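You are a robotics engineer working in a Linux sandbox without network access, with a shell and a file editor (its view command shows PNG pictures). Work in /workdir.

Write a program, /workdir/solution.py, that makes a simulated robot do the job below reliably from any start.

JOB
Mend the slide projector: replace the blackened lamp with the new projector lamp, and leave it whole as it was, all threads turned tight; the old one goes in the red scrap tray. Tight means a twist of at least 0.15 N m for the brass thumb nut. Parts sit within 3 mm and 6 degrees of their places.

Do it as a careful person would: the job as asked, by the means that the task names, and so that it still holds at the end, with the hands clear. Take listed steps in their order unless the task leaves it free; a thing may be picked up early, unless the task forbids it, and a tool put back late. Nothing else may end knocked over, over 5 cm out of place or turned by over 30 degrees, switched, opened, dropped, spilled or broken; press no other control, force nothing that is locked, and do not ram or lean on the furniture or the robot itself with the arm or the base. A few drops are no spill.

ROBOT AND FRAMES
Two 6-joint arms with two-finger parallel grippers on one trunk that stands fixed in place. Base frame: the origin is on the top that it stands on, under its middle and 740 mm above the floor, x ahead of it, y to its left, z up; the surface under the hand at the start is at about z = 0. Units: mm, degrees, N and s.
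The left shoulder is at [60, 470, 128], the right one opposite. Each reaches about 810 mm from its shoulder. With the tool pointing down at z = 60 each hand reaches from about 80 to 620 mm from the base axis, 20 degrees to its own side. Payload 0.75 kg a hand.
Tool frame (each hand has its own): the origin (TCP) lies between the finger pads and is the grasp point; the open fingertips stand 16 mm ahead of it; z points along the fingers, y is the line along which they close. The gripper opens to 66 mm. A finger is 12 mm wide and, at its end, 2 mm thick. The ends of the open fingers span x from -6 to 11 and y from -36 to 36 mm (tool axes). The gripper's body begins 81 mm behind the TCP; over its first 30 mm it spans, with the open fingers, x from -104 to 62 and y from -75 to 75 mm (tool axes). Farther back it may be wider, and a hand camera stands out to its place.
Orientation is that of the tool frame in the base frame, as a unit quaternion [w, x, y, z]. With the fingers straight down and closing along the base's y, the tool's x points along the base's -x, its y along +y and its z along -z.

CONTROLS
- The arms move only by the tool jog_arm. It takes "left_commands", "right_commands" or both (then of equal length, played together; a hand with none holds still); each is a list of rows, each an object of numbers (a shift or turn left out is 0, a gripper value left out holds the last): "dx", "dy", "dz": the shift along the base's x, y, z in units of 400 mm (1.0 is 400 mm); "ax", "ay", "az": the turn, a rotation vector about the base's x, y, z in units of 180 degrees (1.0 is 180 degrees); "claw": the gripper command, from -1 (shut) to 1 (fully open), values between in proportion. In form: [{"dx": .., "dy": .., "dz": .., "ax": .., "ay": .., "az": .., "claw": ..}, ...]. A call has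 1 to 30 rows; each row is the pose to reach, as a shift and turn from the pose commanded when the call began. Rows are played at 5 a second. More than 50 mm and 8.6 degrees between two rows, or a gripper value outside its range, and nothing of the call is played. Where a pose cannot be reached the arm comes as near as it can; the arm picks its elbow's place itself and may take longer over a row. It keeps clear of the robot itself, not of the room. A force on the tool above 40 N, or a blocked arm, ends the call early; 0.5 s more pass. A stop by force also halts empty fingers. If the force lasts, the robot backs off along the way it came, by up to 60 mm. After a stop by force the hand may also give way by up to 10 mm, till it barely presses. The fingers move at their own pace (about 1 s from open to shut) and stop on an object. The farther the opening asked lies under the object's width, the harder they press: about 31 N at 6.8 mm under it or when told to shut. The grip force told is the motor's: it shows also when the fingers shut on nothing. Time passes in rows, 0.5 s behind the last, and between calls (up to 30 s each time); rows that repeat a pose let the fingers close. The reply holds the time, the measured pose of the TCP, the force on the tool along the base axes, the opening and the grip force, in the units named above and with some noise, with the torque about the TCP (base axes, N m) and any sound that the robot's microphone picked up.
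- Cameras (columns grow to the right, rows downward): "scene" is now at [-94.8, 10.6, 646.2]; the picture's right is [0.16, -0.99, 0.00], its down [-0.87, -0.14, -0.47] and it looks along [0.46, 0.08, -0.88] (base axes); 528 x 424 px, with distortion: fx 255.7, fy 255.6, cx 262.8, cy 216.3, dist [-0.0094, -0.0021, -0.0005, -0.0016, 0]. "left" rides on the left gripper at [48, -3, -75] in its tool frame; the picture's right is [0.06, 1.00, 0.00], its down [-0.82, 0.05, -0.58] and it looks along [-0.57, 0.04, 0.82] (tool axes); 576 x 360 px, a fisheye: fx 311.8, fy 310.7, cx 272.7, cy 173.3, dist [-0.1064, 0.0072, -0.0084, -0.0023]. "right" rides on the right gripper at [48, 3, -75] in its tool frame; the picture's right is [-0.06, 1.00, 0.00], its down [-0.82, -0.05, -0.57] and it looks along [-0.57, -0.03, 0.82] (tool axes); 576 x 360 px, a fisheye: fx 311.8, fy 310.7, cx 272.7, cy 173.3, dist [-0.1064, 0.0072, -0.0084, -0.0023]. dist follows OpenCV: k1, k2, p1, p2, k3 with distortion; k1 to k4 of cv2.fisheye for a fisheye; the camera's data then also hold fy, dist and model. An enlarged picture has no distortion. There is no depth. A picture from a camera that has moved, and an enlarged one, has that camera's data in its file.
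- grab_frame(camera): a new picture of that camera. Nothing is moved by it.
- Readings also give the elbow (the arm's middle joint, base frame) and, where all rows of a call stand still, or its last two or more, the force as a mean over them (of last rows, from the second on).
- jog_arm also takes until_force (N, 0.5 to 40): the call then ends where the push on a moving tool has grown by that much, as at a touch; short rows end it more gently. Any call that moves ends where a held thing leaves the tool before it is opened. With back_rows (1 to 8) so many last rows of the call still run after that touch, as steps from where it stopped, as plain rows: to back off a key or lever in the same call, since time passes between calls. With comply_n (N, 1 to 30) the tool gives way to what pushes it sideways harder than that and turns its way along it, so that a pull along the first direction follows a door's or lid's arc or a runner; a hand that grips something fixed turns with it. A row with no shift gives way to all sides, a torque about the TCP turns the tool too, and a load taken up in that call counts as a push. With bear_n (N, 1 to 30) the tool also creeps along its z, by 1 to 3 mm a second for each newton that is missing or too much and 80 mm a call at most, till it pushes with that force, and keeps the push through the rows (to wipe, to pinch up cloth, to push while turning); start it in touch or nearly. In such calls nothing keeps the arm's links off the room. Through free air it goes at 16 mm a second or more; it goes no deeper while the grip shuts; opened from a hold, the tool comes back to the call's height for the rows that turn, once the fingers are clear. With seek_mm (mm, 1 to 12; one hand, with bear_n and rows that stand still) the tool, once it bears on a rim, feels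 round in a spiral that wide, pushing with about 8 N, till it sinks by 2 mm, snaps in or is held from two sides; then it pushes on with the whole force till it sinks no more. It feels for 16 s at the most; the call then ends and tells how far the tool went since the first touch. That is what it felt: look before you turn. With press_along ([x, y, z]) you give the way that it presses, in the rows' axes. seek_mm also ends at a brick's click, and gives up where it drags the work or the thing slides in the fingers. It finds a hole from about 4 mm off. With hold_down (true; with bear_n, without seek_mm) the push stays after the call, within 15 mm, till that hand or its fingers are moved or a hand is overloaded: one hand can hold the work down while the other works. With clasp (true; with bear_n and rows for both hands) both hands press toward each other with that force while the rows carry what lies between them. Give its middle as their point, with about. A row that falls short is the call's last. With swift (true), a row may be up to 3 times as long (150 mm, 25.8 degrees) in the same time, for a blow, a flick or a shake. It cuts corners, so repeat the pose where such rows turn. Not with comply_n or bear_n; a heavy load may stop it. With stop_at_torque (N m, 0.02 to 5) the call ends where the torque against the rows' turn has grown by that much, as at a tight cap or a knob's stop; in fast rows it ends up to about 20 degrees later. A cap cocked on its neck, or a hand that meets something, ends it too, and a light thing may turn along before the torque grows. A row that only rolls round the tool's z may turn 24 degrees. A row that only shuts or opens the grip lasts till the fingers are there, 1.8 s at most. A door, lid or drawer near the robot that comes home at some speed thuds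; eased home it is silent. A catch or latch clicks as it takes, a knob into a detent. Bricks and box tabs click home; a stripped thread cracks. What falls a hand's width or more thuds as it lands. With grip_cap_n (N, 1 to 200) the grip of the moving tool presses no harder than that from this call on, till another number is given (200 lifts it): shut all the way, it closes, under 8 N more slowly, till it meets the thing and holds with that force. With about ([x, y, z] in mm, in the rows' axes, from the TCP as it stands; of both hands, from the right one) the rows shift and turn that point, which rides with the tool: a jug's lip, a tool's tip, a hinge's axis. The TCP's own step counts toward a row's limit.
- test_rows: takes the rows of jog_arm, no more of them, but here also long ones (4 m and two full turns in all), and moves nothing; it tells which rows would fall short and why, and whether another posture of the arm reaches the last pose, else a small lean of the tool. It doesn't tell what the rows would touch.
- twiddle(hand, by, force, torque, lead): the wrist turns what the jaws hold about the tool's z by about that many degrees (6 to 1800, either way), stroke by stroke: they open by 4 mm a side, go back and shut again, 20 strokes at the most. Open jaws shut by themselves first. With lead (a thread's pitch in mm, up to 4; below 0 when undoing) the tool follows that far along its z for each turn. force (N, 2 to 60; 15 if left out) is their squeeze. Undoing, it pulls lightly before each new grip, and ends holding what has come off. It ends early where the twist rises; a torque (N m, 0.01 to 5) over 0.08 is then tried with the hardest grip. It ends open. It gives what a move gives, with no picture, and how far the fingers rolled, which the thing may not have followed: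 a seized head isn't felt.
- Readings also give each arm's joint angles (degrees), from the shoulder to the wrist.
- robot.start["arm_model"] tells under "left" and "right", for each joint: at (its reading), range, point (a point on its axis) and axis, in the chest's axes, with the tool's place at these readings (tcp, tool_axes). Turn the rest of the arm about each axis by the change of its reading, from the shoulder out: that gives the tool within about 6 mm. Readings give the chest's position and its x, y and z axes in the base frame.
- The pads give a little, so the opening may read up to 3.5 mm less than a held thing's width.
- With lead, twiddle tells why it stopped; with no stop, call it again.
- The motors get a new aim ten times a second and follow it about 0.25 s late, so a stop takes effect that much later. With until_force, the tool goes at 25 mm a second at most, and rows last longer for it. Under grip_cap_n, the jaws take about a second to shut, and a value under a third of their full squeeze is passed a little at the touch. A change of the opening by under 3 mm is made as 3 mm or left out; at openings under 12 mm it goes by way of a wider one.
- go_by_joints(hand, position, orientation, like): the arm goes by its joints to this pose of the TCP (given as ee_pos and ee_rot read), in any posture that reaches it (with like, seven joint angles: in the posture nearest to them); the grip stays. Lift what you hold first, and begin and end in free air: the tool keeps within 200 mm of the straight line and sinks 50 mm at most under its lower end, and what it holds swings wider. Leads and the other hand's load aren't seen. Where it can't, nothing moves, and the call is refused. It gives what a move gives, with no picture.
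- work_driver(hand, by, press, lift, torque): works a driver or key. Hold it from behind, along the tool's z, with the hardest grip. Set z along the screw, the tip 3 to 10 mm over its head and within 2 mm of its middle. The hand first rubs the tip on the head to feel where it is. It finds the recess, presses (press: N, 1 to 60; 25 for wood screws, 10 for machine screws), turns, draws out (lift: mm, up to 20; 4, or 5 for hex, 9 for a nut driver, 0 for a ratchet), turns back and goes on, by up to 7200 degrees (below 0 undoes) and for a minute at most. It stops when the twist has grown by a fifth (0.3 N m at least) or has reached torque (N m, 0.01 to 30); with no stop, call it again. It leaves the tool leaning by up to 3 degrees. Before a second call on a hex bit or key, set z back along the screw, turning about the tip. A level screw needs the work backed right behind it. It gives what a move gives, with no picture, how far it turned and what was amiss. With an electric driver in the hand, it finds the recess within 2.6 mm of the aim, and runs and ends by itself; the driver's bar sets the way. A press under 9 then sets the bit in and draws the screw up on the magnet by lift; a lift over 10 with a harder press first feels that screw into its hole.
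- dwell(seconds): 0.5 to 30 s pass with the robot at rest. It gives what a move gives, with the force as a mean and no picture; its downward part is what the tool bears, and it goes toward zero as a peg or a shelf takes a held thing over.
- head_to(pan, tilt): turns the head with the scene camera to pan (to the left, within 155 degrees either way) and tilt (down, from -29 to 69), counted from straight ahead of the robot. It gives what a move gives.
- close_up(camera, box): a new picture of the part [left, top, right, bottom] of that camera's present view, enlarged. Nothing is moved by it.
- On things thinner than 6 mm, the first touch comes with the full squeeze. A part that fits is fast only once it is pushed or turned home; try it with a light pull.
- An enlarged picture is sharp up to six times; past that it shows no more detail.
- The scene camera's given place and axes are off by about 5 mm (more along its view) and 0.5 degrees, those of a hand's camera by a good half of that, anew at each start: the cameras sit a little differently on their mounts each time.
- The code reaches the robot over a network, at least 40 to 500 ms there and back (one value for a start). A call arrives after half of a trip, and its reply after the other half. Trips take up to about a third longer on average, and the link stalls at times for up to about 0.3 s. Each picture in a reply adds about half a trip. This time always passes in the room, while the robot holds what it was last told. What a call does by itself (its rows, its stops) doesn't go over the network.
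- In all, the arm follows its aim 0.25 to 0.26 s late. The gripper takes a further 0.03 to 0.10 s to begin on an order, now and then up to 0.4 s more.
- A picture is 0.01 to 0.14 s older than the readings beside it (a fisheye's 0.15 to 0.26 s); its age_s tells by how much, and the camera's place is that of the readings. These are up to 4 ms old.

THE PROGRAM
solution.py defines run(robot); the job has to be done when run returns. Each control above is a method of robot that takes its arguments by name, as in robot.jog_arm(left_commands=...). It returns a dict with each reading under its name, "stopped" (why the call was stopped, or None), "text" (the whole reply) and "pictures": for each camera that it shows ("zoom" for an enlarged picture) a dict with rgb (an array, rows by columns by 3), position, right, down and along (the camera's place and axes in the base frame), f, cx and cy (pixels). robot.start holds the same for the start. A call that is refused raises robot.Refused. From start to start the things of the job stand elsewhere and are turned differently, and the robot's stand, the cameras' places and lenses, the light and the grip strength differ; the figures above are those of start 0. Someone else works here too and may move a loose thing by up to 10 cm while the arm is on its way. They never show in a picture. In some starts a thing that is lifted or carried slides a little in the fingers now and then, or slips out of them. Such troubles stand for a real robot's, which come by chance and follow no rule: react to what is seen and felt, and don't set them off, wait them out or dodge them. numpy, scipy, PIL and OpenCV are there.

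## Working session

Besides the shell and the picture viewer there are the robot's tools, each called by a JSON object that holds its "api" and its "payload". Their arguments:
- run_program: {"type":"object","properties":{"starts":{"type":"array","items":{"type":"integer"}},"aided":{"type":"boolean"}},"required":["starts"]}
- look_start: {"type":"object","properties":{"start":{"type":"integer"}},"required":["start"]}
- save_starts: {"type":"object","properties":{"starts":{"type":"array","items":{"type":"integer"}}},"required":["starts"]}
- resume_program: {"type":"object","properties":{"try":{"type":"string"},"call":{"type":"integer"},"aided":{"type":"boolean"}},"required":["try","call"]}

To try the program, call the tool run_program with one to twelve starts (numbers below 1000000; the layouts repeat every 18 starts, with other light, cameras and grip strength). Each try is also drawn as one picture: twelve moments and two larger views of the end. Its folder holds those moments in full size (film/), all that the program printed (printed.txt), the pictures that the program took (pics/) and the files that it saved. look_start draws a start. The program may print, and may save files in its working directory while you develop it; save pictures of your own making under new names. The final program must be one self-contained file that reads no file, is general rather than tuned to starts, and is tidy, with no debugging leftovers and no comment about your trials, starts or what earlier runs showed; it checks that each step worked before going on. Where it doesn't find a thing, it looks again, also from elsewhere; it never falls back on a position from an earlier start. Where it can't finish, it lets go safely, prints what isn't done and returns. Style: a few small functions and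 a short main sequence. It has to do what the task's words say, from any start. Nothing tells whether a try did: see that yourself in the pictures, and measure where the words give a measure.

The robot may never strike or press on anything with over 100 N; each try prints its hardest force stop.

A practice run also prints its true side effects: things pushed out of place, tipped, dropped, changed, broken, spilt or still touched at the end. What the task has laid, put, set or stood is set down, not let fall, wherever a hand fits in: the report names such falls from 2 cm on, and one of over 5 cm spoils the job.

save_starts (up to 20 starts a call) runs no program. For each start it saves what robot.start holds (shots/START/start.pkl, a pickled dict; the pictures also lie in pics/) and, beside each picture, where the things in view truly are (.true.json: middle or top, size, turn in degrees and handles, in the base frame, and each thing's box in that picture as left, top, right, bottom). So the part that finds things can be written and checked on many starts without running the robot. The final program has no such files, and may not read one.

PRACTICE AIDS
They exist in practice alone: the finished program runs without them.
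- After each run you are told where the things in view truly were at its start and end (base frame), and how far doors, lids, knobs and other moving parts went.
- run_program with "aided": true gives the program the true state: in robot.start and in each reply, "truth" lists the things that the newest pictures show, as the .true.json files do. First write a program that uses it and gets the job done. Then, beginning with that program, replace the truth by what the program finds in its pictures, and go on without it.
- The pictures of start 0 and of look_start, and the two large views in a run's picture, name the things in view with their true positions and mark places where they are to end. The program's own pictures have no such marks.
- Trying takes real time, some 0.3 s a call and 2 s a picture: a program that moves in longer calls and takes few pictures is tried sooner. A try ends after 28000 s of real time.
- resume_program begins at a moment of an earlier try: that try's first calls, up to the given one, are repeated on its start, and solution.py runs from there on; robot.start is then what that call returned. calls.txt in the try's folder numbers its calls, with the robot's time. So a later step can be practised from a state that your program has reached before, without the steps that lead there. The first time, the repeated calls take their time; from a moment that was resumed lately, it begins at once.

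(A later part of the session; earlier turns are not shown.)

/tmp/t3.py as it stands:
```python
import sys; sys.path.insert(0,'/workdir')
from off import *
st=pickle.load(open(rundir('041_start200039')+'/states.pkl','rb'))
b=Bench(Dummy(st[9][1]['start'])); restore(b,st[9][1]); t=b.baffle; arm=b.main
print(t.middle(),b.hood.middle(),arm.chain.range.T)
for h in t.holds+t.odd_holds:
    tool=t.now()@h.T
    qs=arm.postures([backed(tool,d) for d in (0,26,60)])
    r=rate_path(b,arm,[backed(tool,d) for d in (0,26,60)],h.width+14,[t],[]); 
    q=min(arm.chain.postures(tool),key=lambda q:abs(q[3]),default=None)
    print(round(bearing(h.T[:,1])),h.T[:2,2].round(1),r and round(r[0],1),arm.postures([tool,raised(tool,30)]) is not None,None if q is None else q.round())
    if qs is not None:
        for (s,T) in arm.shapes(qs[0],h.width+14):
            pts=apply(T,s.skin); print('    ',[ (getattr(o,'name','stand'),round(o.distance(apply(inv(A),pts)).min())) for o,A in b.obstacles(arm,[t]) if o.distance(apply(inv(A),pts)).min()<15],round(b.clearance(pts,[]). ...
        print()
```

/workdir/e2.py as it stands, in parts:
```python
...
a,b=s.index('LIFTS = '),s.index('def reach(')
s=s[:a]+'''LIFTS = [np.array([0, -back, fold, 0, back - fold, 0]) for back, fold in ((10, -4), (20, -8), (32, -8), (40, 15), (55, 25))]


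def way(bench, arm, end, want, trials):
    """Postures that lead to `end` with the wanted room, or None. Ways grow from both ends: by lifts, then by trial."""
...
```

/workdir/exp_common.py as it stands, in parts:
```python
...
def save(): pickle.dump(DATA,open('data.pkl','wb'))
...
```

View /workdir/pics/a.png

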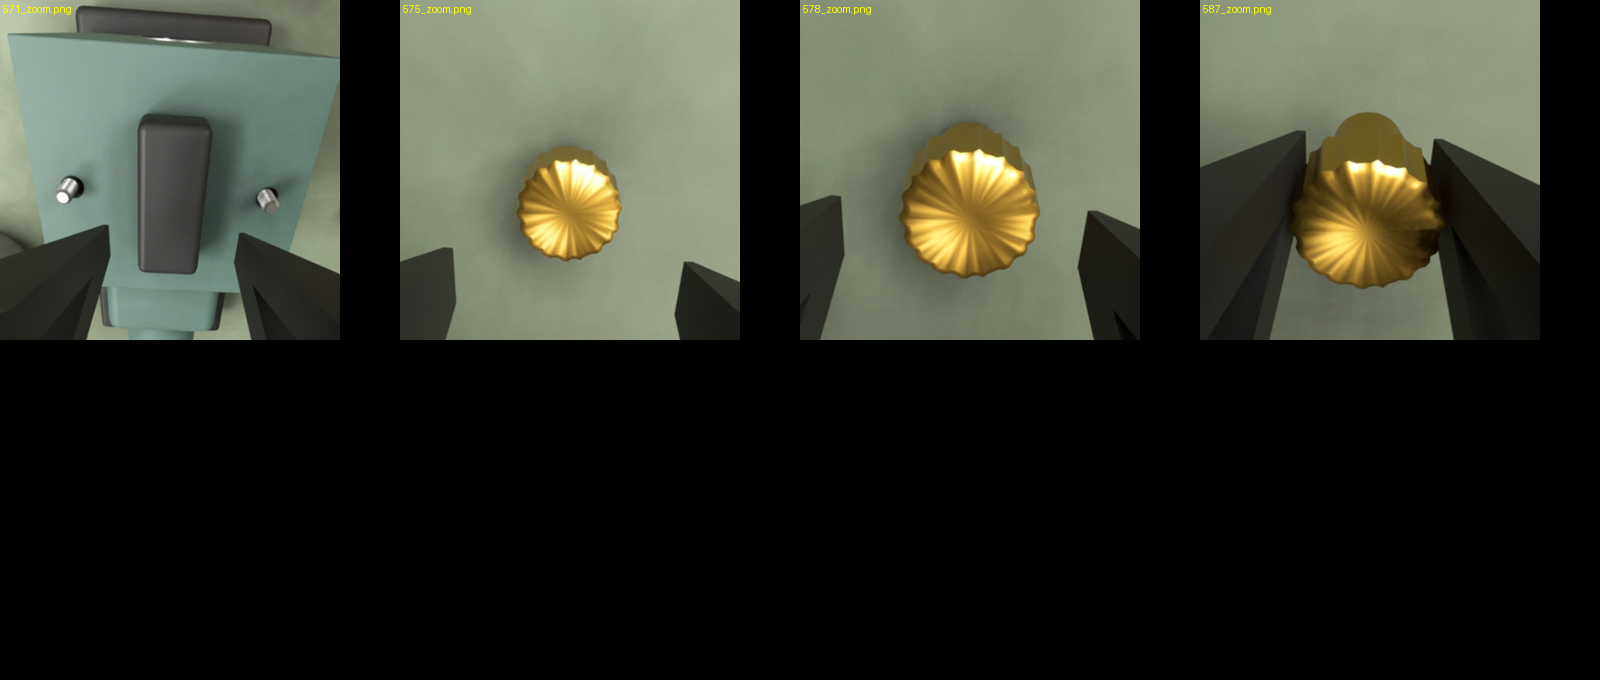

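```bash
cd /workdir && python3 - <<'E'
from PIL import Image, ImageDraw
import glob,os
d='runs/061_start500021/pics/'
sel=[d+x for x in ('600_scene.png','610_zoom.png','611_zoom.png','612_scene.png','631_left.png','633_left.png')]
im=Image.new('RGB',(3*520,2*420))
for i,f in enumerate(sel):
    p=Image.open(f).convert('RGB'); p.thumbnail((520,420)); ImageDraw.Draw(p).text((3,3),os.path.basename(f),fill=(255,255,0)); im.paste(p,(520*(i%3),420*(i//3)))
im.save('pics/a.png')
E
```

```text
(no output)
```

View /workdir/pics/a.png

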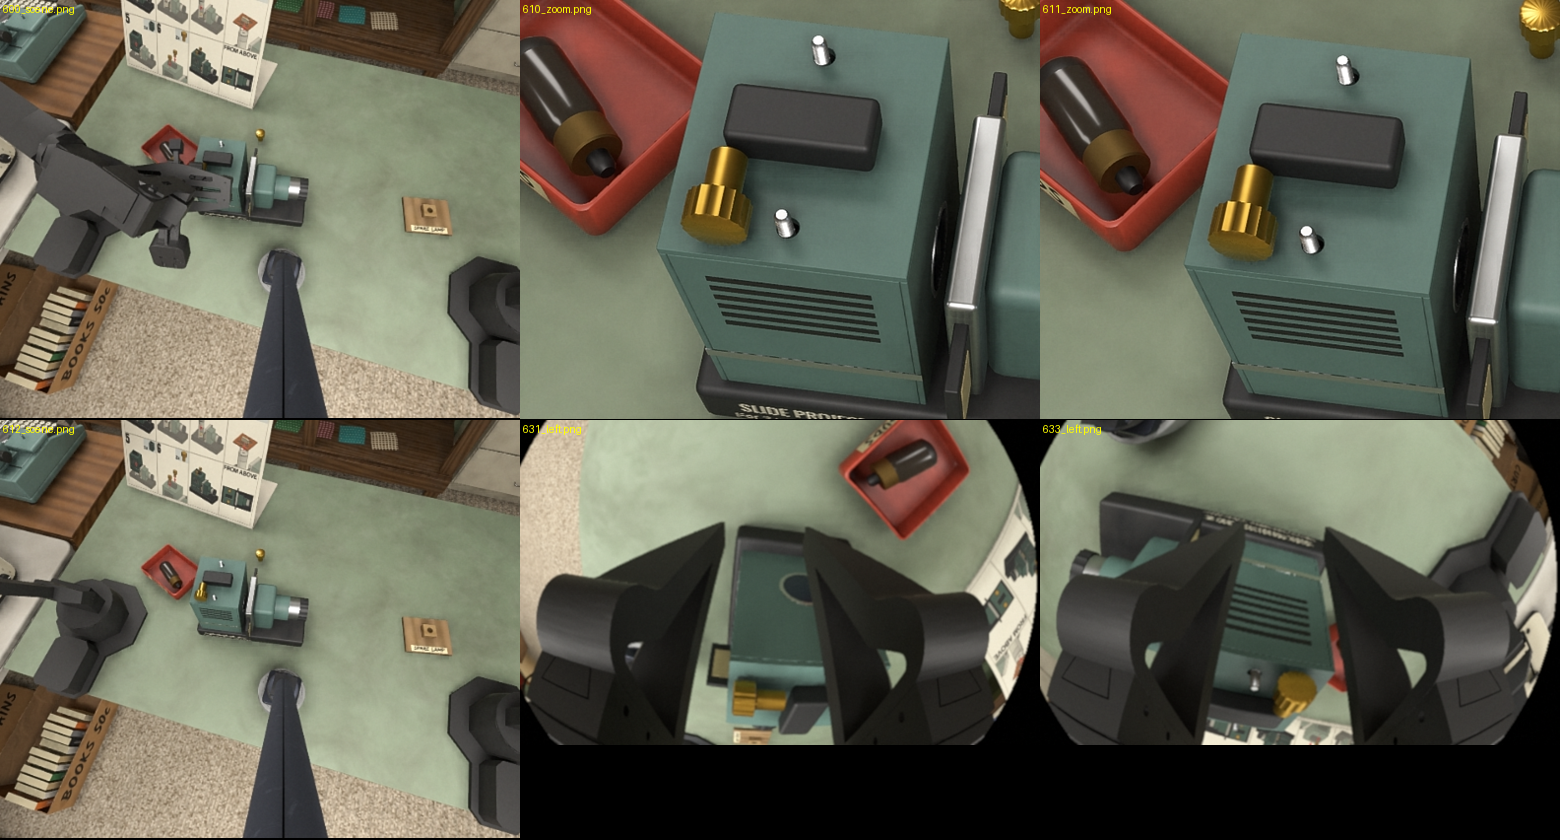

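```bash
cd /workdir && cat t18.py t19.py; cat src/zdev.py 2>/dev/null | head -5; ls src; cat mk.py; cat off.py
```

```text
from t3 import *
run='057_start700022'
class R(Fake):
    def close_up(s,camera,box):
        n=s.next.pop(0) if len(s.next)>1 else s.next[0]; p=f'runs/{run}/pics/{n:03d}_zoom'
        d=json.load(open(p+'.json')); d['rgb']=np.array(Image.open(p+'.png').convert('RGB')); return {'pictures':{'zoom':d}}
r=R(700022); b=Bench(r); arm=b.arms[0]; nut=b.nuts[0]
for t in b.things: t.on,t.T=None,None
b.projector.T=flat(2000,0); arm.width=30; r.next=[6]; b.sight_fingers(arm); print(b.belief['left'][30:])
arm.width=22.8; arm.held=nut; nut.on=arm; nut.T=inv(nut.holds[0].T)
def show(tag,s): print(tag,round(s,2),'tips in nut',apply(inv(nut.T),TIPS).round(1),'axis',nut.T[:3,2].round(2))
ims=[]
def pic(n):
    r.next=[n]; return arm.picture(nut.middle(),30)
def ov(v): ims.append(overlay(v,[(nut.pieces,inv(v.T)@nut.now())]+b.robot_in(v,arm),.7,used=[0]))
def one(n,doubt):
    v=pic(n); loose={nut:b.play_of(nut,arm,doubt)}
    f,s,P=b.fit(v,arm,loose,slides=2.5*doubt*(doubt>2)); was=nut.T; nut.put_at(P[0],arm); show(f'{n} d{doubt}',s); ov(v); T=nut.T; nut.T=was; return T
if __name__=='__main__':
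    show('nominal',0)
    nut.T=one(595,1.)
    one(605,1.); T=one(606,7.)
    T0=nut.T
    for dz in (3,6,9,12):
        nut.T=pose(dz*UP)@T0; print(dz,end=' '); one(606,1.)
    sheet(ims,'pics/a.png',4)
    R_=np.random.default_rng(0); out=[]
    for k in range(25):
        nut.T=pose(R_.normal(0,.7,3)*(1,.2,1))@pose(TIPS)@spin(1,R_.normal(0,1))@pose(-TIPS)@T0; v=pic(606)
        f,s,P=b.fit(v,arm,{nut:b.play_of(nut,arm,7.)},slides=17.5); nut.put_at(P[0],arm); out.append((round(s,2),*apply(inv(nut.T),TIPS)[[0,2]].round(1).tolist(),round(float(np.degrees(nut.T[0,2])))))
    print(out)
from t18 import *
nut.T=one(595,1.); T0=nut.T
R_=np.random.default_rng(0); ims.clear()
F=[]; oi=Fit.__init__
def init(f,*a,**k): oi(f,*a,**k); F.append(f)
Fit.__init__=init
for k in range(25):
    nut.T=pose(R_.normal(0,.7,3)*(1,.2,1))@pose(TIPS)@spin(1,R_.normal(0,1))@pose(-TIPS)@T0; v=pic(606); F.clear()
    f,s,P=b.fit(v,arm,{nut:b.play_of(nut,arm,7.)},slides=17.5); nut.put_at(P[0],arm)
    if s<.69 or k==1: print(k,s,arm.q.round(),len(F),[(round(g.share(px=2.2),2),len(g.off)) for g in F],f.x[6:].round(1)); ov(v)
sheet(ims,'pics/a.png',4)
a_geom.py
b_fit.py
c_kin.py
d_shapes.py
e_arm.py
f_bench.py
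g_moves.py
h_handle.py
i_main.py
"""mk.py [key=value ...] [from=RUN:STEP] [x=extra.py] -> solution.py with the development wrapper;  mk.py final"""
import sys,glob,pickle,base64,zlib
src=''.join(open(f).read() for f in sorted(glob.glob('/workdir/src/[a-y]_*.py')))
if sys.argv[1:]==['final']: open('/workdir/solution.py','w').write(src); sys.exit()
opt={}; extra=''
for a in sys.argv[1:]:
    k,v=a.split('=')
    if k=='from':
        run,step=v.split(':'); n,st=pickle.load(open(glob.glob(f'/workdir/runs/{run}*/states.pkl')[0],'rb'))[int(step)]
        opt.update(state=base64.b64encode(zlib.compress(pickle.dumps(st))).decode(),first=int(step)+1,calls=n); print('resume',glob.glob(f'/workdir/runs/{run}*')[0],'call',n)
    elif k=='x': extra=open(v).read()
    else: opt[k]=int(v)
open('/workdir/solution.py','w').write(src+extra+'\nOPT=%r\n'%opt+open('/workdir/zdev.py').read())
"""offline helpers: rebuild a bench from a run"""
from dev import *
OPT={}
import builtins,base64,zlib,traceback
_src=open('/workdir/zdev.py').read()
exec(_src[_src.index('SH=[FINGERS'):_src.index('def flush')])
class Dummy:
    Refused=KeyError
    def __init__(s,start): s.start=start
def rundir(run): return glob.glob(f'/workdir/runs/{run}*')[0]
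def start_of(run):
    n=int(rundir(run).split('start')[1]); p=f'/workdir/shots/{n}/start.pkl'
    if os.path.exists(p): return pickle.load(open(p,'rb'))
    st=pickle.load(open(rundir(run)+'/start.pkl','rb')); return st
def rawbench(run,n,raw={}):
    if run not in raw: raw[run]=pickle.load(open(rundir(run)+'/raw.pkl','rb'))
    r=raw[run][n]; b=Bench(Dummy(start_of(run))); restore(b,r['state'])
    v=View.__new__(View); v.__dict__=dict(r['view'])
    eye={'head':b.head,'left':b.arms[0],'right':b.arms[1]}[r['eye']]
    return b,v,eye
def scatter(pts,title='',ylim=None,W=420,H=300):
    """pts: (x,y,rgb,size)"""
    im=np.full((H,W,3),255,np.uint8); xs=np.array([p[0] for p in pts]); ys=np.array([p[1] for p in pts])
    x0,x1=xs.min()-1e-3,xs.max()+1e-3; y0,y1=ylim or (ys.min()-1e-3,ys.max()+1e-3)
    P=lambda x,y:(int(35+(x-x0)/(x1-x0)*(W-45)),int(H-18-(y-y0)/(y1-y0)*(H-30)))
    for y in np.linspace(y0,y1,9): cv2.line(im,P(x0,y),P(x1,y),(220,220,220)); cv2.putText(im,f'{y:.2f}',(0,P(x0,y)[1]+3),0,.33,(0,0,0))
    for x in np.linspace(x0,x1,5): cv2.putText(im,f'{x:.0f}',(P(x,y0)[0]-12,H-4),0,.35,(0,0,0))
    for x,y,c,s in pts: cv2.circle(im,P(x,y),s,c,-1 if s<4 else 1,cv2.LINE_AA)
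    cv2.putText(im,title,(40,12),0,.45,(0,0,0)); return im
```

```bash
cd /workdir && cat src/d_shapes.py; sed -n 1,224p src/b_fit.py
```

```text
# ---------------------------------------------------------------- the things
# The projector's frame has its origin on the table under the lamp, with x toward the lens.
# Every other thing has its origin in the middle of its underside.

Hold = namedtuple('Hold', 'T width')        # the tool's pose in a thing's frame, and what the jaws then span
DOWN = np.diag([-1., 1, -1, 1])             # a tool that points down
TIPS = np.array([2.5, 0, 15.8])             # the middle between the fingertips


class Shape:
    """Pieces to be seen, and boxes (low corner, high corner) to keep clear of."""

    def __init__(self, pieces, boxes=None):
        self.pieces = pieces
        self.boxes = np.array(boxes or bounds(pieces), float)
        self.skin = np.vstack([skin(*b) for b in self.boxes])
        low, high = self.skin.min(0), self.skin.max(0)
        self.centre, self.size = (low + high) / 2, high - low

    def distance(self, pts):
        """How far the points are from its boxes; below 0 inside them."""
        far = np.linalg.norm(np.maximum(np.abs(pts - self.centre) - self.size / 2, 0), axis=1)
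        near = pts[far < 40, None]
        out = np.maximum(self.boxes[:, 0] - near, near - self.boxes[:, 1])
        far[far < 40] = (np.linalg.norm(np.maximum(out, 0), axis=2) + np.minimum(out.max(2), 0)).min(1)
        return far


class Thing(Shape):
    """T is its pose on what it is `on`: an arm, the projector, or None for the table.

    period: the turn after which it looks the same (0 if round); rests: how it can lie about;
    seat: its place on the projector; mouths: heights over the seat at which it meets something that it must fit;
    holds, side_holds: how to take it as it stands and as it lies; odd_holds: how else, if it lies awkwardly;
    squeeze: the grip on it, in N; weight: how far it makes the arm sag."""

    def __init__(self, name, pieces, tint, period, rests=(np.eye(4),), boxes=None,
                 seat=None, mouths=(), holds=(), side_holds=(), odd_holds=(), squeeze=20, weight=0.):
        super().__init__(pieces, boxes)
        self.name, self.tint, self.period, self.rests = name, tint, period, rests
        self.seat, self.mouths, self.squeeze, self.weight = seat, mouths, squeeze, weight
        self.holds, self.side_holds, self.odd_holds = holds, side_holds, odd_holds
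        self.corners = np.vstack([s.pts for s in pieces])
        self.on, self.T, self.lost = None, None, False

    def now(self):
        return self.T if self.on is None else self.on.now() @ self.T

    def put_at(self, T, on):
        self.on, self.T = on, T if on is None else inv(on.now()) @ T

    def middle(self):
        return apply(self.now(), self.centre)

    def resting(self, place, yaw, rest):
        """Its pose on the table with its middle over that place."""
        return flat(*place[:2], 0, yaw) @ pose(-apply(rest, self.centre) * (1, 1, 0)) @ rest

    def settled(self, T):
        """How it comes to lie if it is let go on the table in that pose."""
        rest = min(self.rests, key=lambda r: abs(r[2, 2] - T[2, 2]))
        axis = 0 if rest[2, 2] > 0.5 else 2
        return T if T[2, 2] > 0.95 else self.resting(apply(T, self.centre), bearing(T[:, axis]), rest)

    def upright(self):
        return self.now()[2, 2] > 0.8


def bounds(pieces):
    return [(s.pts.min(0), s.pts.max(0)) for s in pieces if isinstance(s, Solid)]


def skin(low, high, step=16):
    """Points on a box."""
    ticks = [np.linspace(a, b, int((b - a) / step) + 2) for a, b in zip(low, high)]
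    grid = np.stack(np.meshgrid(*ticks), -1).reshape(-1, 3)
    return grid[(np.isclose(grid, low) | np.isclose(grid, high)).any(1)]


def blocks(*spans, around=()):
    """A shape made of boxes, with more of them around it that are only to be kept clear of."""
    pieces = [box(*s) for s in spans]
    return Shape(pieces, [*bounds(pieces), *around])


def from_above(depth, width, yaws, tilts=(0,), tips=TIPS):
    """Holds with the fingertips down to this height of the thing."""
    return [Hold(flat(0, 0, depth + abs(tilt) / 12, yaw) @ DOWN @ spin(1, tilt) @ pose(-tips), width)
            for tilt in tilts for yaw in yaws]


def from_side(places, past, tilts):
    """Holds across a round thing at (height, width), the fingertips so far past its axis, tilted toward its top."""
    return [Hold(flat(0, 0, height) @ spin(1, 90 + tilt) @ spin(2, flip) @ pose(p * UP - TIPS), width)
            for p in past for height, width in places for tilt in tilts for flip in (180, 0)]


def under_edge(half, yaws):
    """Slanting holds on an upturned plate, with a finger under the edge that is `half` from its middle."""
    return [Hold(spin(2, yaw) @ pose((20 - half, 0, 3)) @ spin(1, 50) @ spin(2, flip) @ pose(-TIPS), 11)
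            for yaw in yaws for flip in (90, -90)]


def tipped(angle, height):
    return pose(height * UP) @ spin(1, angle)


def rounded(x, y, r, z):
    """Points round a rectangle with round corners."""
    corners = np.repeat([(1, 1, 0), (-1, 1, 0), (-1, -1, 0), (1, -1, 0)], 4, 0)
    return corners * (x - r, y - r, 0) + ring(r, z, n=16)


def make_projector():
    body = [box((-58.8, 190.8), (-58.8, 58.8), (0, 34), 4, tint='dark'), box((59, 72), (-45, 45), (30, 125), 2.5),
            box((72, 116), (-36, 36), (26, 120), 7.7, tint='teal'), box((62.2, 68), (-74.8, 74.8), (64, 111.7))]
    lens = [lathe([(27, 110), (27, 146.2)], (0, 84), 'x', tint='teal'), lathe([(24, 140), (24, 168)], (0, 84), 'x'),
            lathe([(25, 167), (25, 186)], (0, 84), 'x', tint='dark')]
    posts = [lathe(profile, (0, y), n=16) for y in (-38, 38)
             for profile in ([(5.5, 34), (5.5, 139)], [(2.9, 139), (2.9, 173.5), (2.3, 174.4)])]
    socket = [lathe([(19, 34), (19, 46)]), Mark(ring(6.3, 44), UP)]
    return Thing('projector', body + lens + posts + socket, 'teal', 360)


def make_nut(y):
    pieces = [lathe([(11.7, 19.5), (11.7, 31)], tint='brass'), lathe([(6.5, 0), (6.5, 19.6)], tint='brass')]
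    return Thing('thumb nut', pieces, 'brass', 0, (np.eye(4), tipped(180, 31), tipped(75, 6.5), tipped(90, 11.7)),
                 seat=flat(0, y, 162), mouths=(12.4,), holds=from_above(13, 23.4, (0, 90, 180, 270), tips=TIPS * UP),
                 side_holds=from_side([(26, 23.4)], (5,), (43,)),
                 odd_holds=from_side([(25, 23.4)], (5,), (0, 20, -20, 43, 58, 70)) +
                 from_side([(9, 13)], (4,), (-43,)))


def make_hood():
    pieces = [box((-47, 47), (-53, 53), (0, 128), tint='teal'),
              box((-28, 28), (-12, 12), (127, 145.3), 3, tint='dark')]

    def by_handle(depth, tilts, tips=TIPS):
        return from_above(depth, 24, (0, 180), tilts, tips) + from_above(depth, 56, (90, 270), tilts, tips)

    return Thing('hood', pieces, 'teal', 180, (np.eye(4), tipped(90, 47), tipped(90, 53) @ spin(2, 90)),
                 seat=flat(0, 0, 34), mouths=(107, 15), squeeze=200, weight=1.,
                 holds=by_handle(129, (0, -12, 12, -22, 22, -32, 32)), odd_holds=by_handle(129, (-40, 40)),
                 side_holds=by_handle(134, (-45, 45, -55, 55, -65, 65), TIPS - 8 * UP))


def make_baffle():
    slots = [Mark([(-30, y - 0.9, 1.5), (30, y - 0.9, 1.5), (30, y + 0.9, 1.5), (-30, y + 0.9, 1.5)], UP)
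             for y in (-26, -20, -14, 14, 20, 26)]
    holes = [Mark(ring(3.7, 0, (0, y)), -UP) for y in (-38, 38)]
    pieces = [box((-41, 41), (-47, 47), (0, 1.5), tint='copper'), box((-18, 18), (-6, 6), (0, 17), 2)]
    return Thing('heat baffle', pieces + slots + holes, 'copper', 180, (np.eye(4), tipped(180, 17)),
                 seat=flat(0, 0, 139), mouths=(35.4, 23), squeeze=200,
                 holds=from_above(2.7, 12, (0, 180), (0, -12, 12)),
                 side_holds=under_edge(41, (0, 180)) + under_edge(47, (90, 270)),
                 odd_holds=from_above(2.7, 12, (0, 180), (-6, 6, -40, 40)) +
                 from_above(2.7, 36, (90, 270), (0, -12, 12, -40, 40)))


def make_chimney():
    pieces = [lathe([(23, 0), (23, 26.3)]), Mark(ring(20, 26.3), UP),
              lathe([(22.3, 26.5), (22.3, 73)], hides=False, shows=False),
              lathe([(22.9, 73), (22.9, 96.5), (22.5, 100.5)], sharp=50), Mark(ring(5.8, 100.5), UP),
              lathe([(22, 99), (22, 100)], tint='steel', shows=False)]
    return Thing('chimney', pieces, 'steel', 0, (np.eye(4), tipped(180, 100.5), tipped(90, 23)),
                 seat=flat(0, 0, 34), mouths=(84, 12), holds=from_above(80, 45.5, (70, 110, 250, 290), (0, -12, 12)),
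                 side_holds=from_side([(66, 45)], (8,), (45, 38)),
                 odd_holds=from_side([(60, 45)], (8,), (45, 0, 20)) + from_side([(36, 45)], (8,), (-45, -20)))


def make_lamp(name, dome):
    pieces = [lathe([(3.9, 0), (5.9, 2.8), (5.9, 11.5)], n=16), lathe([(14.4, 11.5), (14.4, 27.7)], tint='brass'),
              lathe([(14.4, 27.7), (16, 32), (16, 73)], hides=dome == 'dark'),
              lathe([(16, 73), (15.2, 80), (10.8, 85), (1, 87.5)], tint=dome)]
    return Thing(name, pieces, 'brass' if dome == 'dark' else dome, 0, (tipped(90, 18),),
                 seat=flat(0, 0, 35), mouths=(11,), squeeze=28, holds=from_above(65, 32, (70, 110, 250, 290)),
                 side_holds=from_side([(38, 32), (20, 28.8), (45, 32)], (11, 8, 4), (0, -20, 20)),
                 odd_holds=from_side([(56, 32), (67, 32)], (8, 4), (0, -20, 20)) +
                 from_side([(38, 32), (20, 28.8), (67, 32)], (6,), (-35, 35, -50, 50)))


def make_tray():
    pieces = [Solid(np.vstack([rounded(64, 49, 9, 0), rounded(65, 50, 9, 29.5)]), 'red', sharp=100, hides=False),
              Mark(rounded(62, 47, 6, 30), UP)]
    walls = [((-65, -50, 0), (-62, 50, 30)), ((62, -50, 0), (65, 50, 30)),
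             ((-65, -50, 0), (65, -47, 30)), ((-65, 47, 0), (65, 50, 30))]
    return Thing('scrap tray', pieces, 'red', 180, boxes=walls + [((-65, -50, 0), (65, 50, 3))])


def make_board():
    pieces = [box((-55, 55), (-45, 45), (0, 7.6), tint='wood'), box((-15, 15), (-7, 23), (7.6, 20.8), tint='wood'),
              Mark(ring(6.7, 20.8, (0, 8)), UP)]
    return Thing('lamp board', pieces, 'wood', 360)


# ---------------------------------------------------------------- the robot's own shape

def make_finger(side):
    """A finger in the tool's frame, with the jaws shut. It is drawn a little too thick, to hide its own edges."""
    z = np.r_[np.linspace(15.8, -50, 9), -78]
    x0, x1, y0, y1 = (np.interp(-z, (-15.8, 50), ends) for ends in ((-0.9, -24.7), (8.7, 24.1), (0, 6.5), (1.8, 23.1)))
    corners = np.array([[(x, side * y, h) for x in (a, b) for y in (c, d)] for a, b, c, d, h in zip(x0, x1, y0, y1, z)])
    thick = np.vstack([corners[[0, -2, -1]].reshape(-1, 3) + d for d in product((-1, 1), (-0.8, 0.8), (0.6,))])
    finger = Shape([Solid(thick)], [(corners[i:i + 2].min((0, 1)), corners[i:i + 2].max((0, 1))) for i in range(9)])
    finger.skin = np.vstack([corners, (corners[:, :2] + corners[:, 2:]).repeat(2, 1) / 2]).reshape(-1, 3)
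    finger.exact = [Solid(corners[[0, -2]].reshape(-1, 3), sharp=100)]
    return finger


FINGERS = {side: make_finger(side) for side in (-1, 1)}
HAND = blocks(((-22, 24), (-75, 75), (-112, -78)), ((-28, 28), (-32, 32), (-230, -105)),
              ((-106, -20), (-24, 24), (-142, -92)), ((20, 62), (-10, 10), (-100, -70)))
FOREARM = blocks(((-35, 35), (-35, 35), (-30, 320)))
UPPER_ARM = blocks(((-40, 40), (-35, 35), (165, 330)))
POLE = Shape([Solid([(x - z * 0.3, y, z) for x, y, z in product((-26, 26), (-26, 26), (0, 520))]),
              box((-48, 48), (-48, 48), (0, 20))],
             [((-48, -48, 0), (48, 48, 20))] +
             [((-50 - z * 0.3, -26, z), (26 - z * 0.3, 26, z + 80)) for z in range(0, 640, 80)])
FOOT = blocks(((-105, 105), (-45, 45), (-128, -103)), ((-75, 75), (-100, 100), (-128, -103)),
              ((-60, 60), (-60, 60), (-128, 60)), ((-210, -50), (-50, 50), (-128, -45)),
              around=[((-76, -76, -128), (76, 76, 62)), ((-100, -100, -128), (100, 100, -30))])


# ---------------------------------------------------------------- shapes, and fitting them to pictures

class Solid:
    """A convex piece. Its sharp edges always show, its blunt ones only as an outline."""

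    def __init__(self, pts, tint=None, sharp=40., hides=True, shows=True):
        self.pts = np.asarray(pts, float)
        self.tint, self.hides, self.shows = tint, hides, shows
        hull = ConvexHull(self.pts)
        self.planes = np.unique(hull.equations.round(5) + (0, 0, 0, 0.1), axis=0)
        face, corner = np.nonzero(hull.neighbors > np.arange(len(hull.neighbors))[:, None])
        sides = np.stack([hull.equations[face, :3], hull.equations[hull.neighbors[face, corner], :3]], 1)
        ends = np.stack([hull.simplices[face, (corner + 1) % 3], hull.simplices[face, (corner + 2) % 3]], 1)
        bend = (sides[:, 0] * sides[:, 1]).sum(1)
        real = bend < 0.99999
        self.ends, self.sides = ends[real], sides[real]
        self.sharp = bend[real] < np.cos(np.radians(sharp))
        self.centre = (self.pts.max(0) + self.pts.min(0)) / 2
        self.radius = np.linalg.norm(self.pts - self.centre, axis=1).max()

    def edges(self, eye):
        facing = np.einsum('nsk,nk->ns', self.sides, eye - self.pts[self.ends[:, 0]]) > 0
        return self.ends[(facing[:, 0] != facing[:, 1]) | (self.sharp & facing[:, 0])]

    def span(self, eye, rays):
        """Where the rays enter and leave the piece, in units of their length."""
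        slope = rays @ self.planes[:, :3].T
        with np.errstate(divide='ignore', invalid='ignore'):
            t = -(self.planes[:, :3] @ eye + self.planes[:, 3]) / np.where(slope == 0, 1e-12, slope)
        return np.where(slope < 0, t, -1e9).max(1), np.where(slope >= 0, t, 1e9).min(1)


class Mark:
    """A closed line on a surface that faces along `normal`: a hole's rim or a slot."""
    hides, shows, tint = False, True, None

    def __init__(self, pts, normal):
        self.pts, self.normal = np.asarray(pts, float), np.asarray(normal, float)
        i = np.arange(len(self.pts))
        self.ends = np.stack([i, (i + 1) % len(self.pts)], 1)

    def edges(self, eye):
        return self.ends[unit(eye - self.pts[self.ends[:, 0]]) @ self.normal > 0.08]


def box(x, y, z, round_=0., **kw):
    corners = np.array([(a, b, c) for a in x for b in y for c in z], float)
    if not round_:
        return Solid(corners, **kw)
    out = np.sign(corners - corners.mean(0))
    ball = unit([(i, j, 3 - i - j) for i in range(4) for j in range(4 - i)])
    return Solid(((corners - round_ * out)[:, None] + round_ * out[:, None] * ball).reshape(-1, 3), **kw)


def ring(r, h, at=(0, 0), axis='z', n=32):
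    a = np.arange(n) * 2 * np.pi / n
    u, v, w = at[0] + r * np.cos(a), at[1] + r * np.sin(a), np.full(n, float(h))
    return np.column_stack({'z': (u, v, w), 'x': (w, u, v), 'y': (u, w, v)}[axis])


def lathe(profile, at=(0, 0), axis='z', n=32, **kw):
    """A round piece from its (radius, height) pairs."""
    return Solid(np.vstack([ring(r, h, at, axis, n) for r, h in profile]), **kw)


def hidden(things, q):
    """Which of the points q lie behind a piece of things = [(pieces, pose)], all in the camera's frame."""
    out = np.zeros(len(q), bool)
    far = np.linalg.norm(q, axis=1)
    for pieces, T in things:
        eye, rays = inv(T)[:3, 3], (q / far[:, None]) @ T[:3, :3]
        for s in pieces:
            if s.hides:
                to = s.centre - eye
                near = np.nonzero(~out & (to @ to - (rays @ to) ** 2 < s.radius ** 2))[0]
                if len(near):
                    enter, leave = s.span(eye, rays[near])
                    out[near[np.minimum(leave, far[near]) - np.maximum(enter, 0) > 0.8]] = True
    return out


def outline(view, things, used, step):
    """Points about `step` pixels apart on the visible edges of the used things.

    Rows: thing, piece, first corner, second corner, way between them, point (3), way ahead (3)."""
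    rows = []
    for k in used:
        pieces, T = things[k]
        eye = inv(T)[:3, 3]
        for j, s in enumerate(pieces):
            ends = s.edges(eye) if s.shows else ()
            if not len(ends):
                continue
            a, b = s.pts[ends[:, 0]], s.pts[ends[:, 1]]
            qa, qb = apply(T, a), apply(T, b)
            size = np.linalg.norm(view.pixels(qa) - view.pixels(qb), axis=1)
            size = np.where((qa[:, 2] > 8) & (qb[:, 2] > 8), np.minimum(size, 2000), 0)
            total = np.cumsum(size)
            at = np.arange(step / 2, total[-1], step)
            e = np.searchsorted(total, at)
            t = (1 - (total[e] - at) / size[e])[:, None]
            rows.append(np.column_stack([np.full(len(e), k), np.full(len(e), j), ends[e], t,
                                         a[e] + t * (b[e] - a[e]), unit(b[e] - a[e])]))
    rows = np.vstack(rows) if rows else np.zeros((0, 11))
    q = placed(rows, [T for _, T in things])
    keep = view.inside(view.pixels(q), 3) & (q[:, 2] > 0.42 * np.linalg.norm(q, axis=1))
    rows, q = rows[keep], q[keep]
    return rows[~hidden(things, q)]


def placed(rows, poses, ahead=0.):
    """The points of an outline, for these poses of the things."""
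    T = np.asarray(poses)[rows[:, 0].astype(int)]
    return np.einsum('nij,nj->ni', T[:, :3, :3], rows[:, 5:8] + ahead * rows[:, 8:11]) + T[:, :3, 3]


def across(view, rows, poses, reach):
    """Pixels and normals of outline points, and the strength of edges up to `reach` pixels to both sides."""
    uv = view.pixels(placed(rows, poses))
    along = unit(view.pixels(placed(rows, poses, 0.2)) - uv)
    normal = along[:, ::-1] * (1, -1)
    s = np.arange(-reach - 2, reach + 3)
    total = 0
    for side in (-2, -1, 0, 1, 2):
        at = (uv + side * along)[:, None] + s[None, :, None] * normal[:, None]
        total = total + cv2.remap(view.tones, at.astype(np.float32), None, cv2.INTER_LINEAR,
                                  borderMode=cv2.BORDER_REPLICATE) / 5
    return uv, normal, np.linalg.norm(total[:, 2:] - total[:, :-2], axis=2) / 2


EDGE = 0.022        # strength from which a change of tone counts as an edge


def match(view, rows, poses, spread):
    """For each outline point the likeliest edge: its pixel, the normal and a weight."""
    reach = int(2.5 * spread + 2)
    uv, normal, g = across(view, rows, poses, reach)
    mid = g[:, 1:-1]
    s = np.arange(-reach, reach + 1)
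    clear = mid ** 2 / (mid ** 2 + (2 * EDGE) ** 2)
    peak = (mid >= g[:, :-2]) & (mid > g[:, 2:]) & (mid > EDGE / 2)
    score = np.where(peak, clear, 0) * np.exp(-0.5 * (s / spread) ** 2)
    best, i = score.argmax(1), np.arange(len(uv))
    lo, top, hi = g[i, best], g[i, best + 1], g[i, best + 2]
    off = s[best] + np.clip(0.5 * (hi - lo) / np.maximum(2 * top - lo - hi, 1e-9), -0.5, 0.5)
    return uv + off[:, None] * normal, normal, np.where(score[i, best] > 0, clear[i, best], 0)


class Fit:
    """Moves the things in a view till their edges lie on the picture's edges.

    scene(x) gives the things as [(pieces, pose in the camera's frame)]; x starts as given and is drawn toward 0 with
    the given spread; `used` tells which things count, the others only hide; steps: each round's reach in pixels."""

    def __init__(self, view, scene, spread, used, x, steps):
        prior = np.diag(np.asarray(spread, float) ** -2.)
        self.view, self.scene, self.x, info = view, scene, np.array(x, float), 0
        for px in steps:
            self.rows = outline(view, scene(self.x), used, 10 if px > 3 else 5)
            if len(self.rows) < 6:
                self.off = self.weight = self.thing = np.zeros(0)
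                break
            self.found, self.normal, self.weight = match(view, self.rows, [T for _, T in scene(self.x)], px)
            self.thing, start, off = self.rows[:, 0], self.x, self.misses(self.x)
            J = np.column_stack([(self.misses(start + d) - off) / 0.01 for d in 0.01 * np.eye(len(start))])
            for _ in range(4):
                self.off = off + J @ (self.x - start)
                w = self.weight / (1 + (self.off / (0.5 * px)) ** 2) / (4 * max(px / 1.5, 1))
                info = J.T @ (J * w[:, None])
                self.x = self.x - np.linalg.solve(info + prior, J.T @ (w * self.off) + prior @ self.x)
        self.cov = np.linalg.inv(info + prior)

    def misses(self, x):
        uv = self.view.pixels(placed(self.rows, [T for _, T in self.scene(x)]))
        return ((uv - self.found) * self.normal).sum(1)

    def share(self, thing=None, px=1.2):
        """The part of the outline (of that thing) that lies on an edge; a short outline counts less."""
        of = self.thing == thing if thing is not None else self.thing >= 0
        return float(np.sum((np.abs(self.off[of]) < px) & (self.weight[of] > 0.15)) / max(of.sum(), 30))


def shifts(view, things, used, reach, most=4):
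    """The turns of the camera (about its own x and y) that best slide the outline onto edges."""
    rows = outline(view, things, used, 8)
    if len(rows) < 6:
        return [np.zeros(3)]
    uv, normal, _ = across(view, rows, [T for _, T in things], 1)
    gx, gy = (cv2.Sobel(view.tones, cv2.CV_32F, i, 1 - i) / 8 for i in (1, 0))
    way = np.round(np.arctan2(normal[:, 1], normal[:, 0]) / np.pi * 8).astype(int) % 8
    score = np.zeros((2 * reach + 1,) * 2, np.float32)
    for k in set(way):
        c, s = np.cos(k * np.pi / 8), np.sin(k * np.pi / 8)
        g = np.maximum(((c * gx + s * gy) ** 2 - 3 * (c * gy - s * gx) ** 2).sum(2), 0).astype(np.float32)
        g = np.pad(cv2.GaussianBlur(cv2.dilate(g / (g + 4 * EDGE ** 2), np.ones((3, 3))), (0, 0), 2.5), reach)
        for u, v in uv[way == k].round().astype(int):
            score += g[v:v + 2 * reach + 1, u:u + 2 * reach + 1]
    v, u = np.nonzero(score >= cv2.dilate(score, np.ones((11, 11))))
    best = np.argsort(-score[v, u])[:most]
    a, b = view.rays(uv.mean(0) + np.column_stack([u[best], v[best]]) - reach), view.rays(uv.mean(0))
    return list(np.degrees(np.cross(a, b)))


def first_guesses(spread, slid):
    """Where fits start: as things are thought to be; then, if slid(x, most) is given, slid onto edges and scattered."""
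    yield np.zeros(len(spread))
    if slid:
        yield from slid(np.zeros(len(spread)), 2)
        for x in np.random.default_rng(0).normal(size=(10, len(spread))):
            yield from slid(x * spread * (np.arange(len(x)) < 12), 1)


# ---------------------------------------------------------------- colours, and finding things by them
# Tints are log(red / green) and log(blue / green), counted from the table's in the same camera.

TINTS = {'teal': (-0.15, 0.08), 'brass': (0.27, -0.7), 'red': (0.75, 0.), 'blue': (-0.24, 0.55),
         'wood': (0.25, -0.15), 'copper': (0.5, -0.4), 'steel': (0.06, 0.17), 'dark': None}


def table_hue(view):
    """The commonest colour of what lies in front of the robot or, if that is not in view, of the whole picture."""
    spots = np.mgrid[0:450:8, -400:400:8, 0:1].reshape(3, -1).T
```

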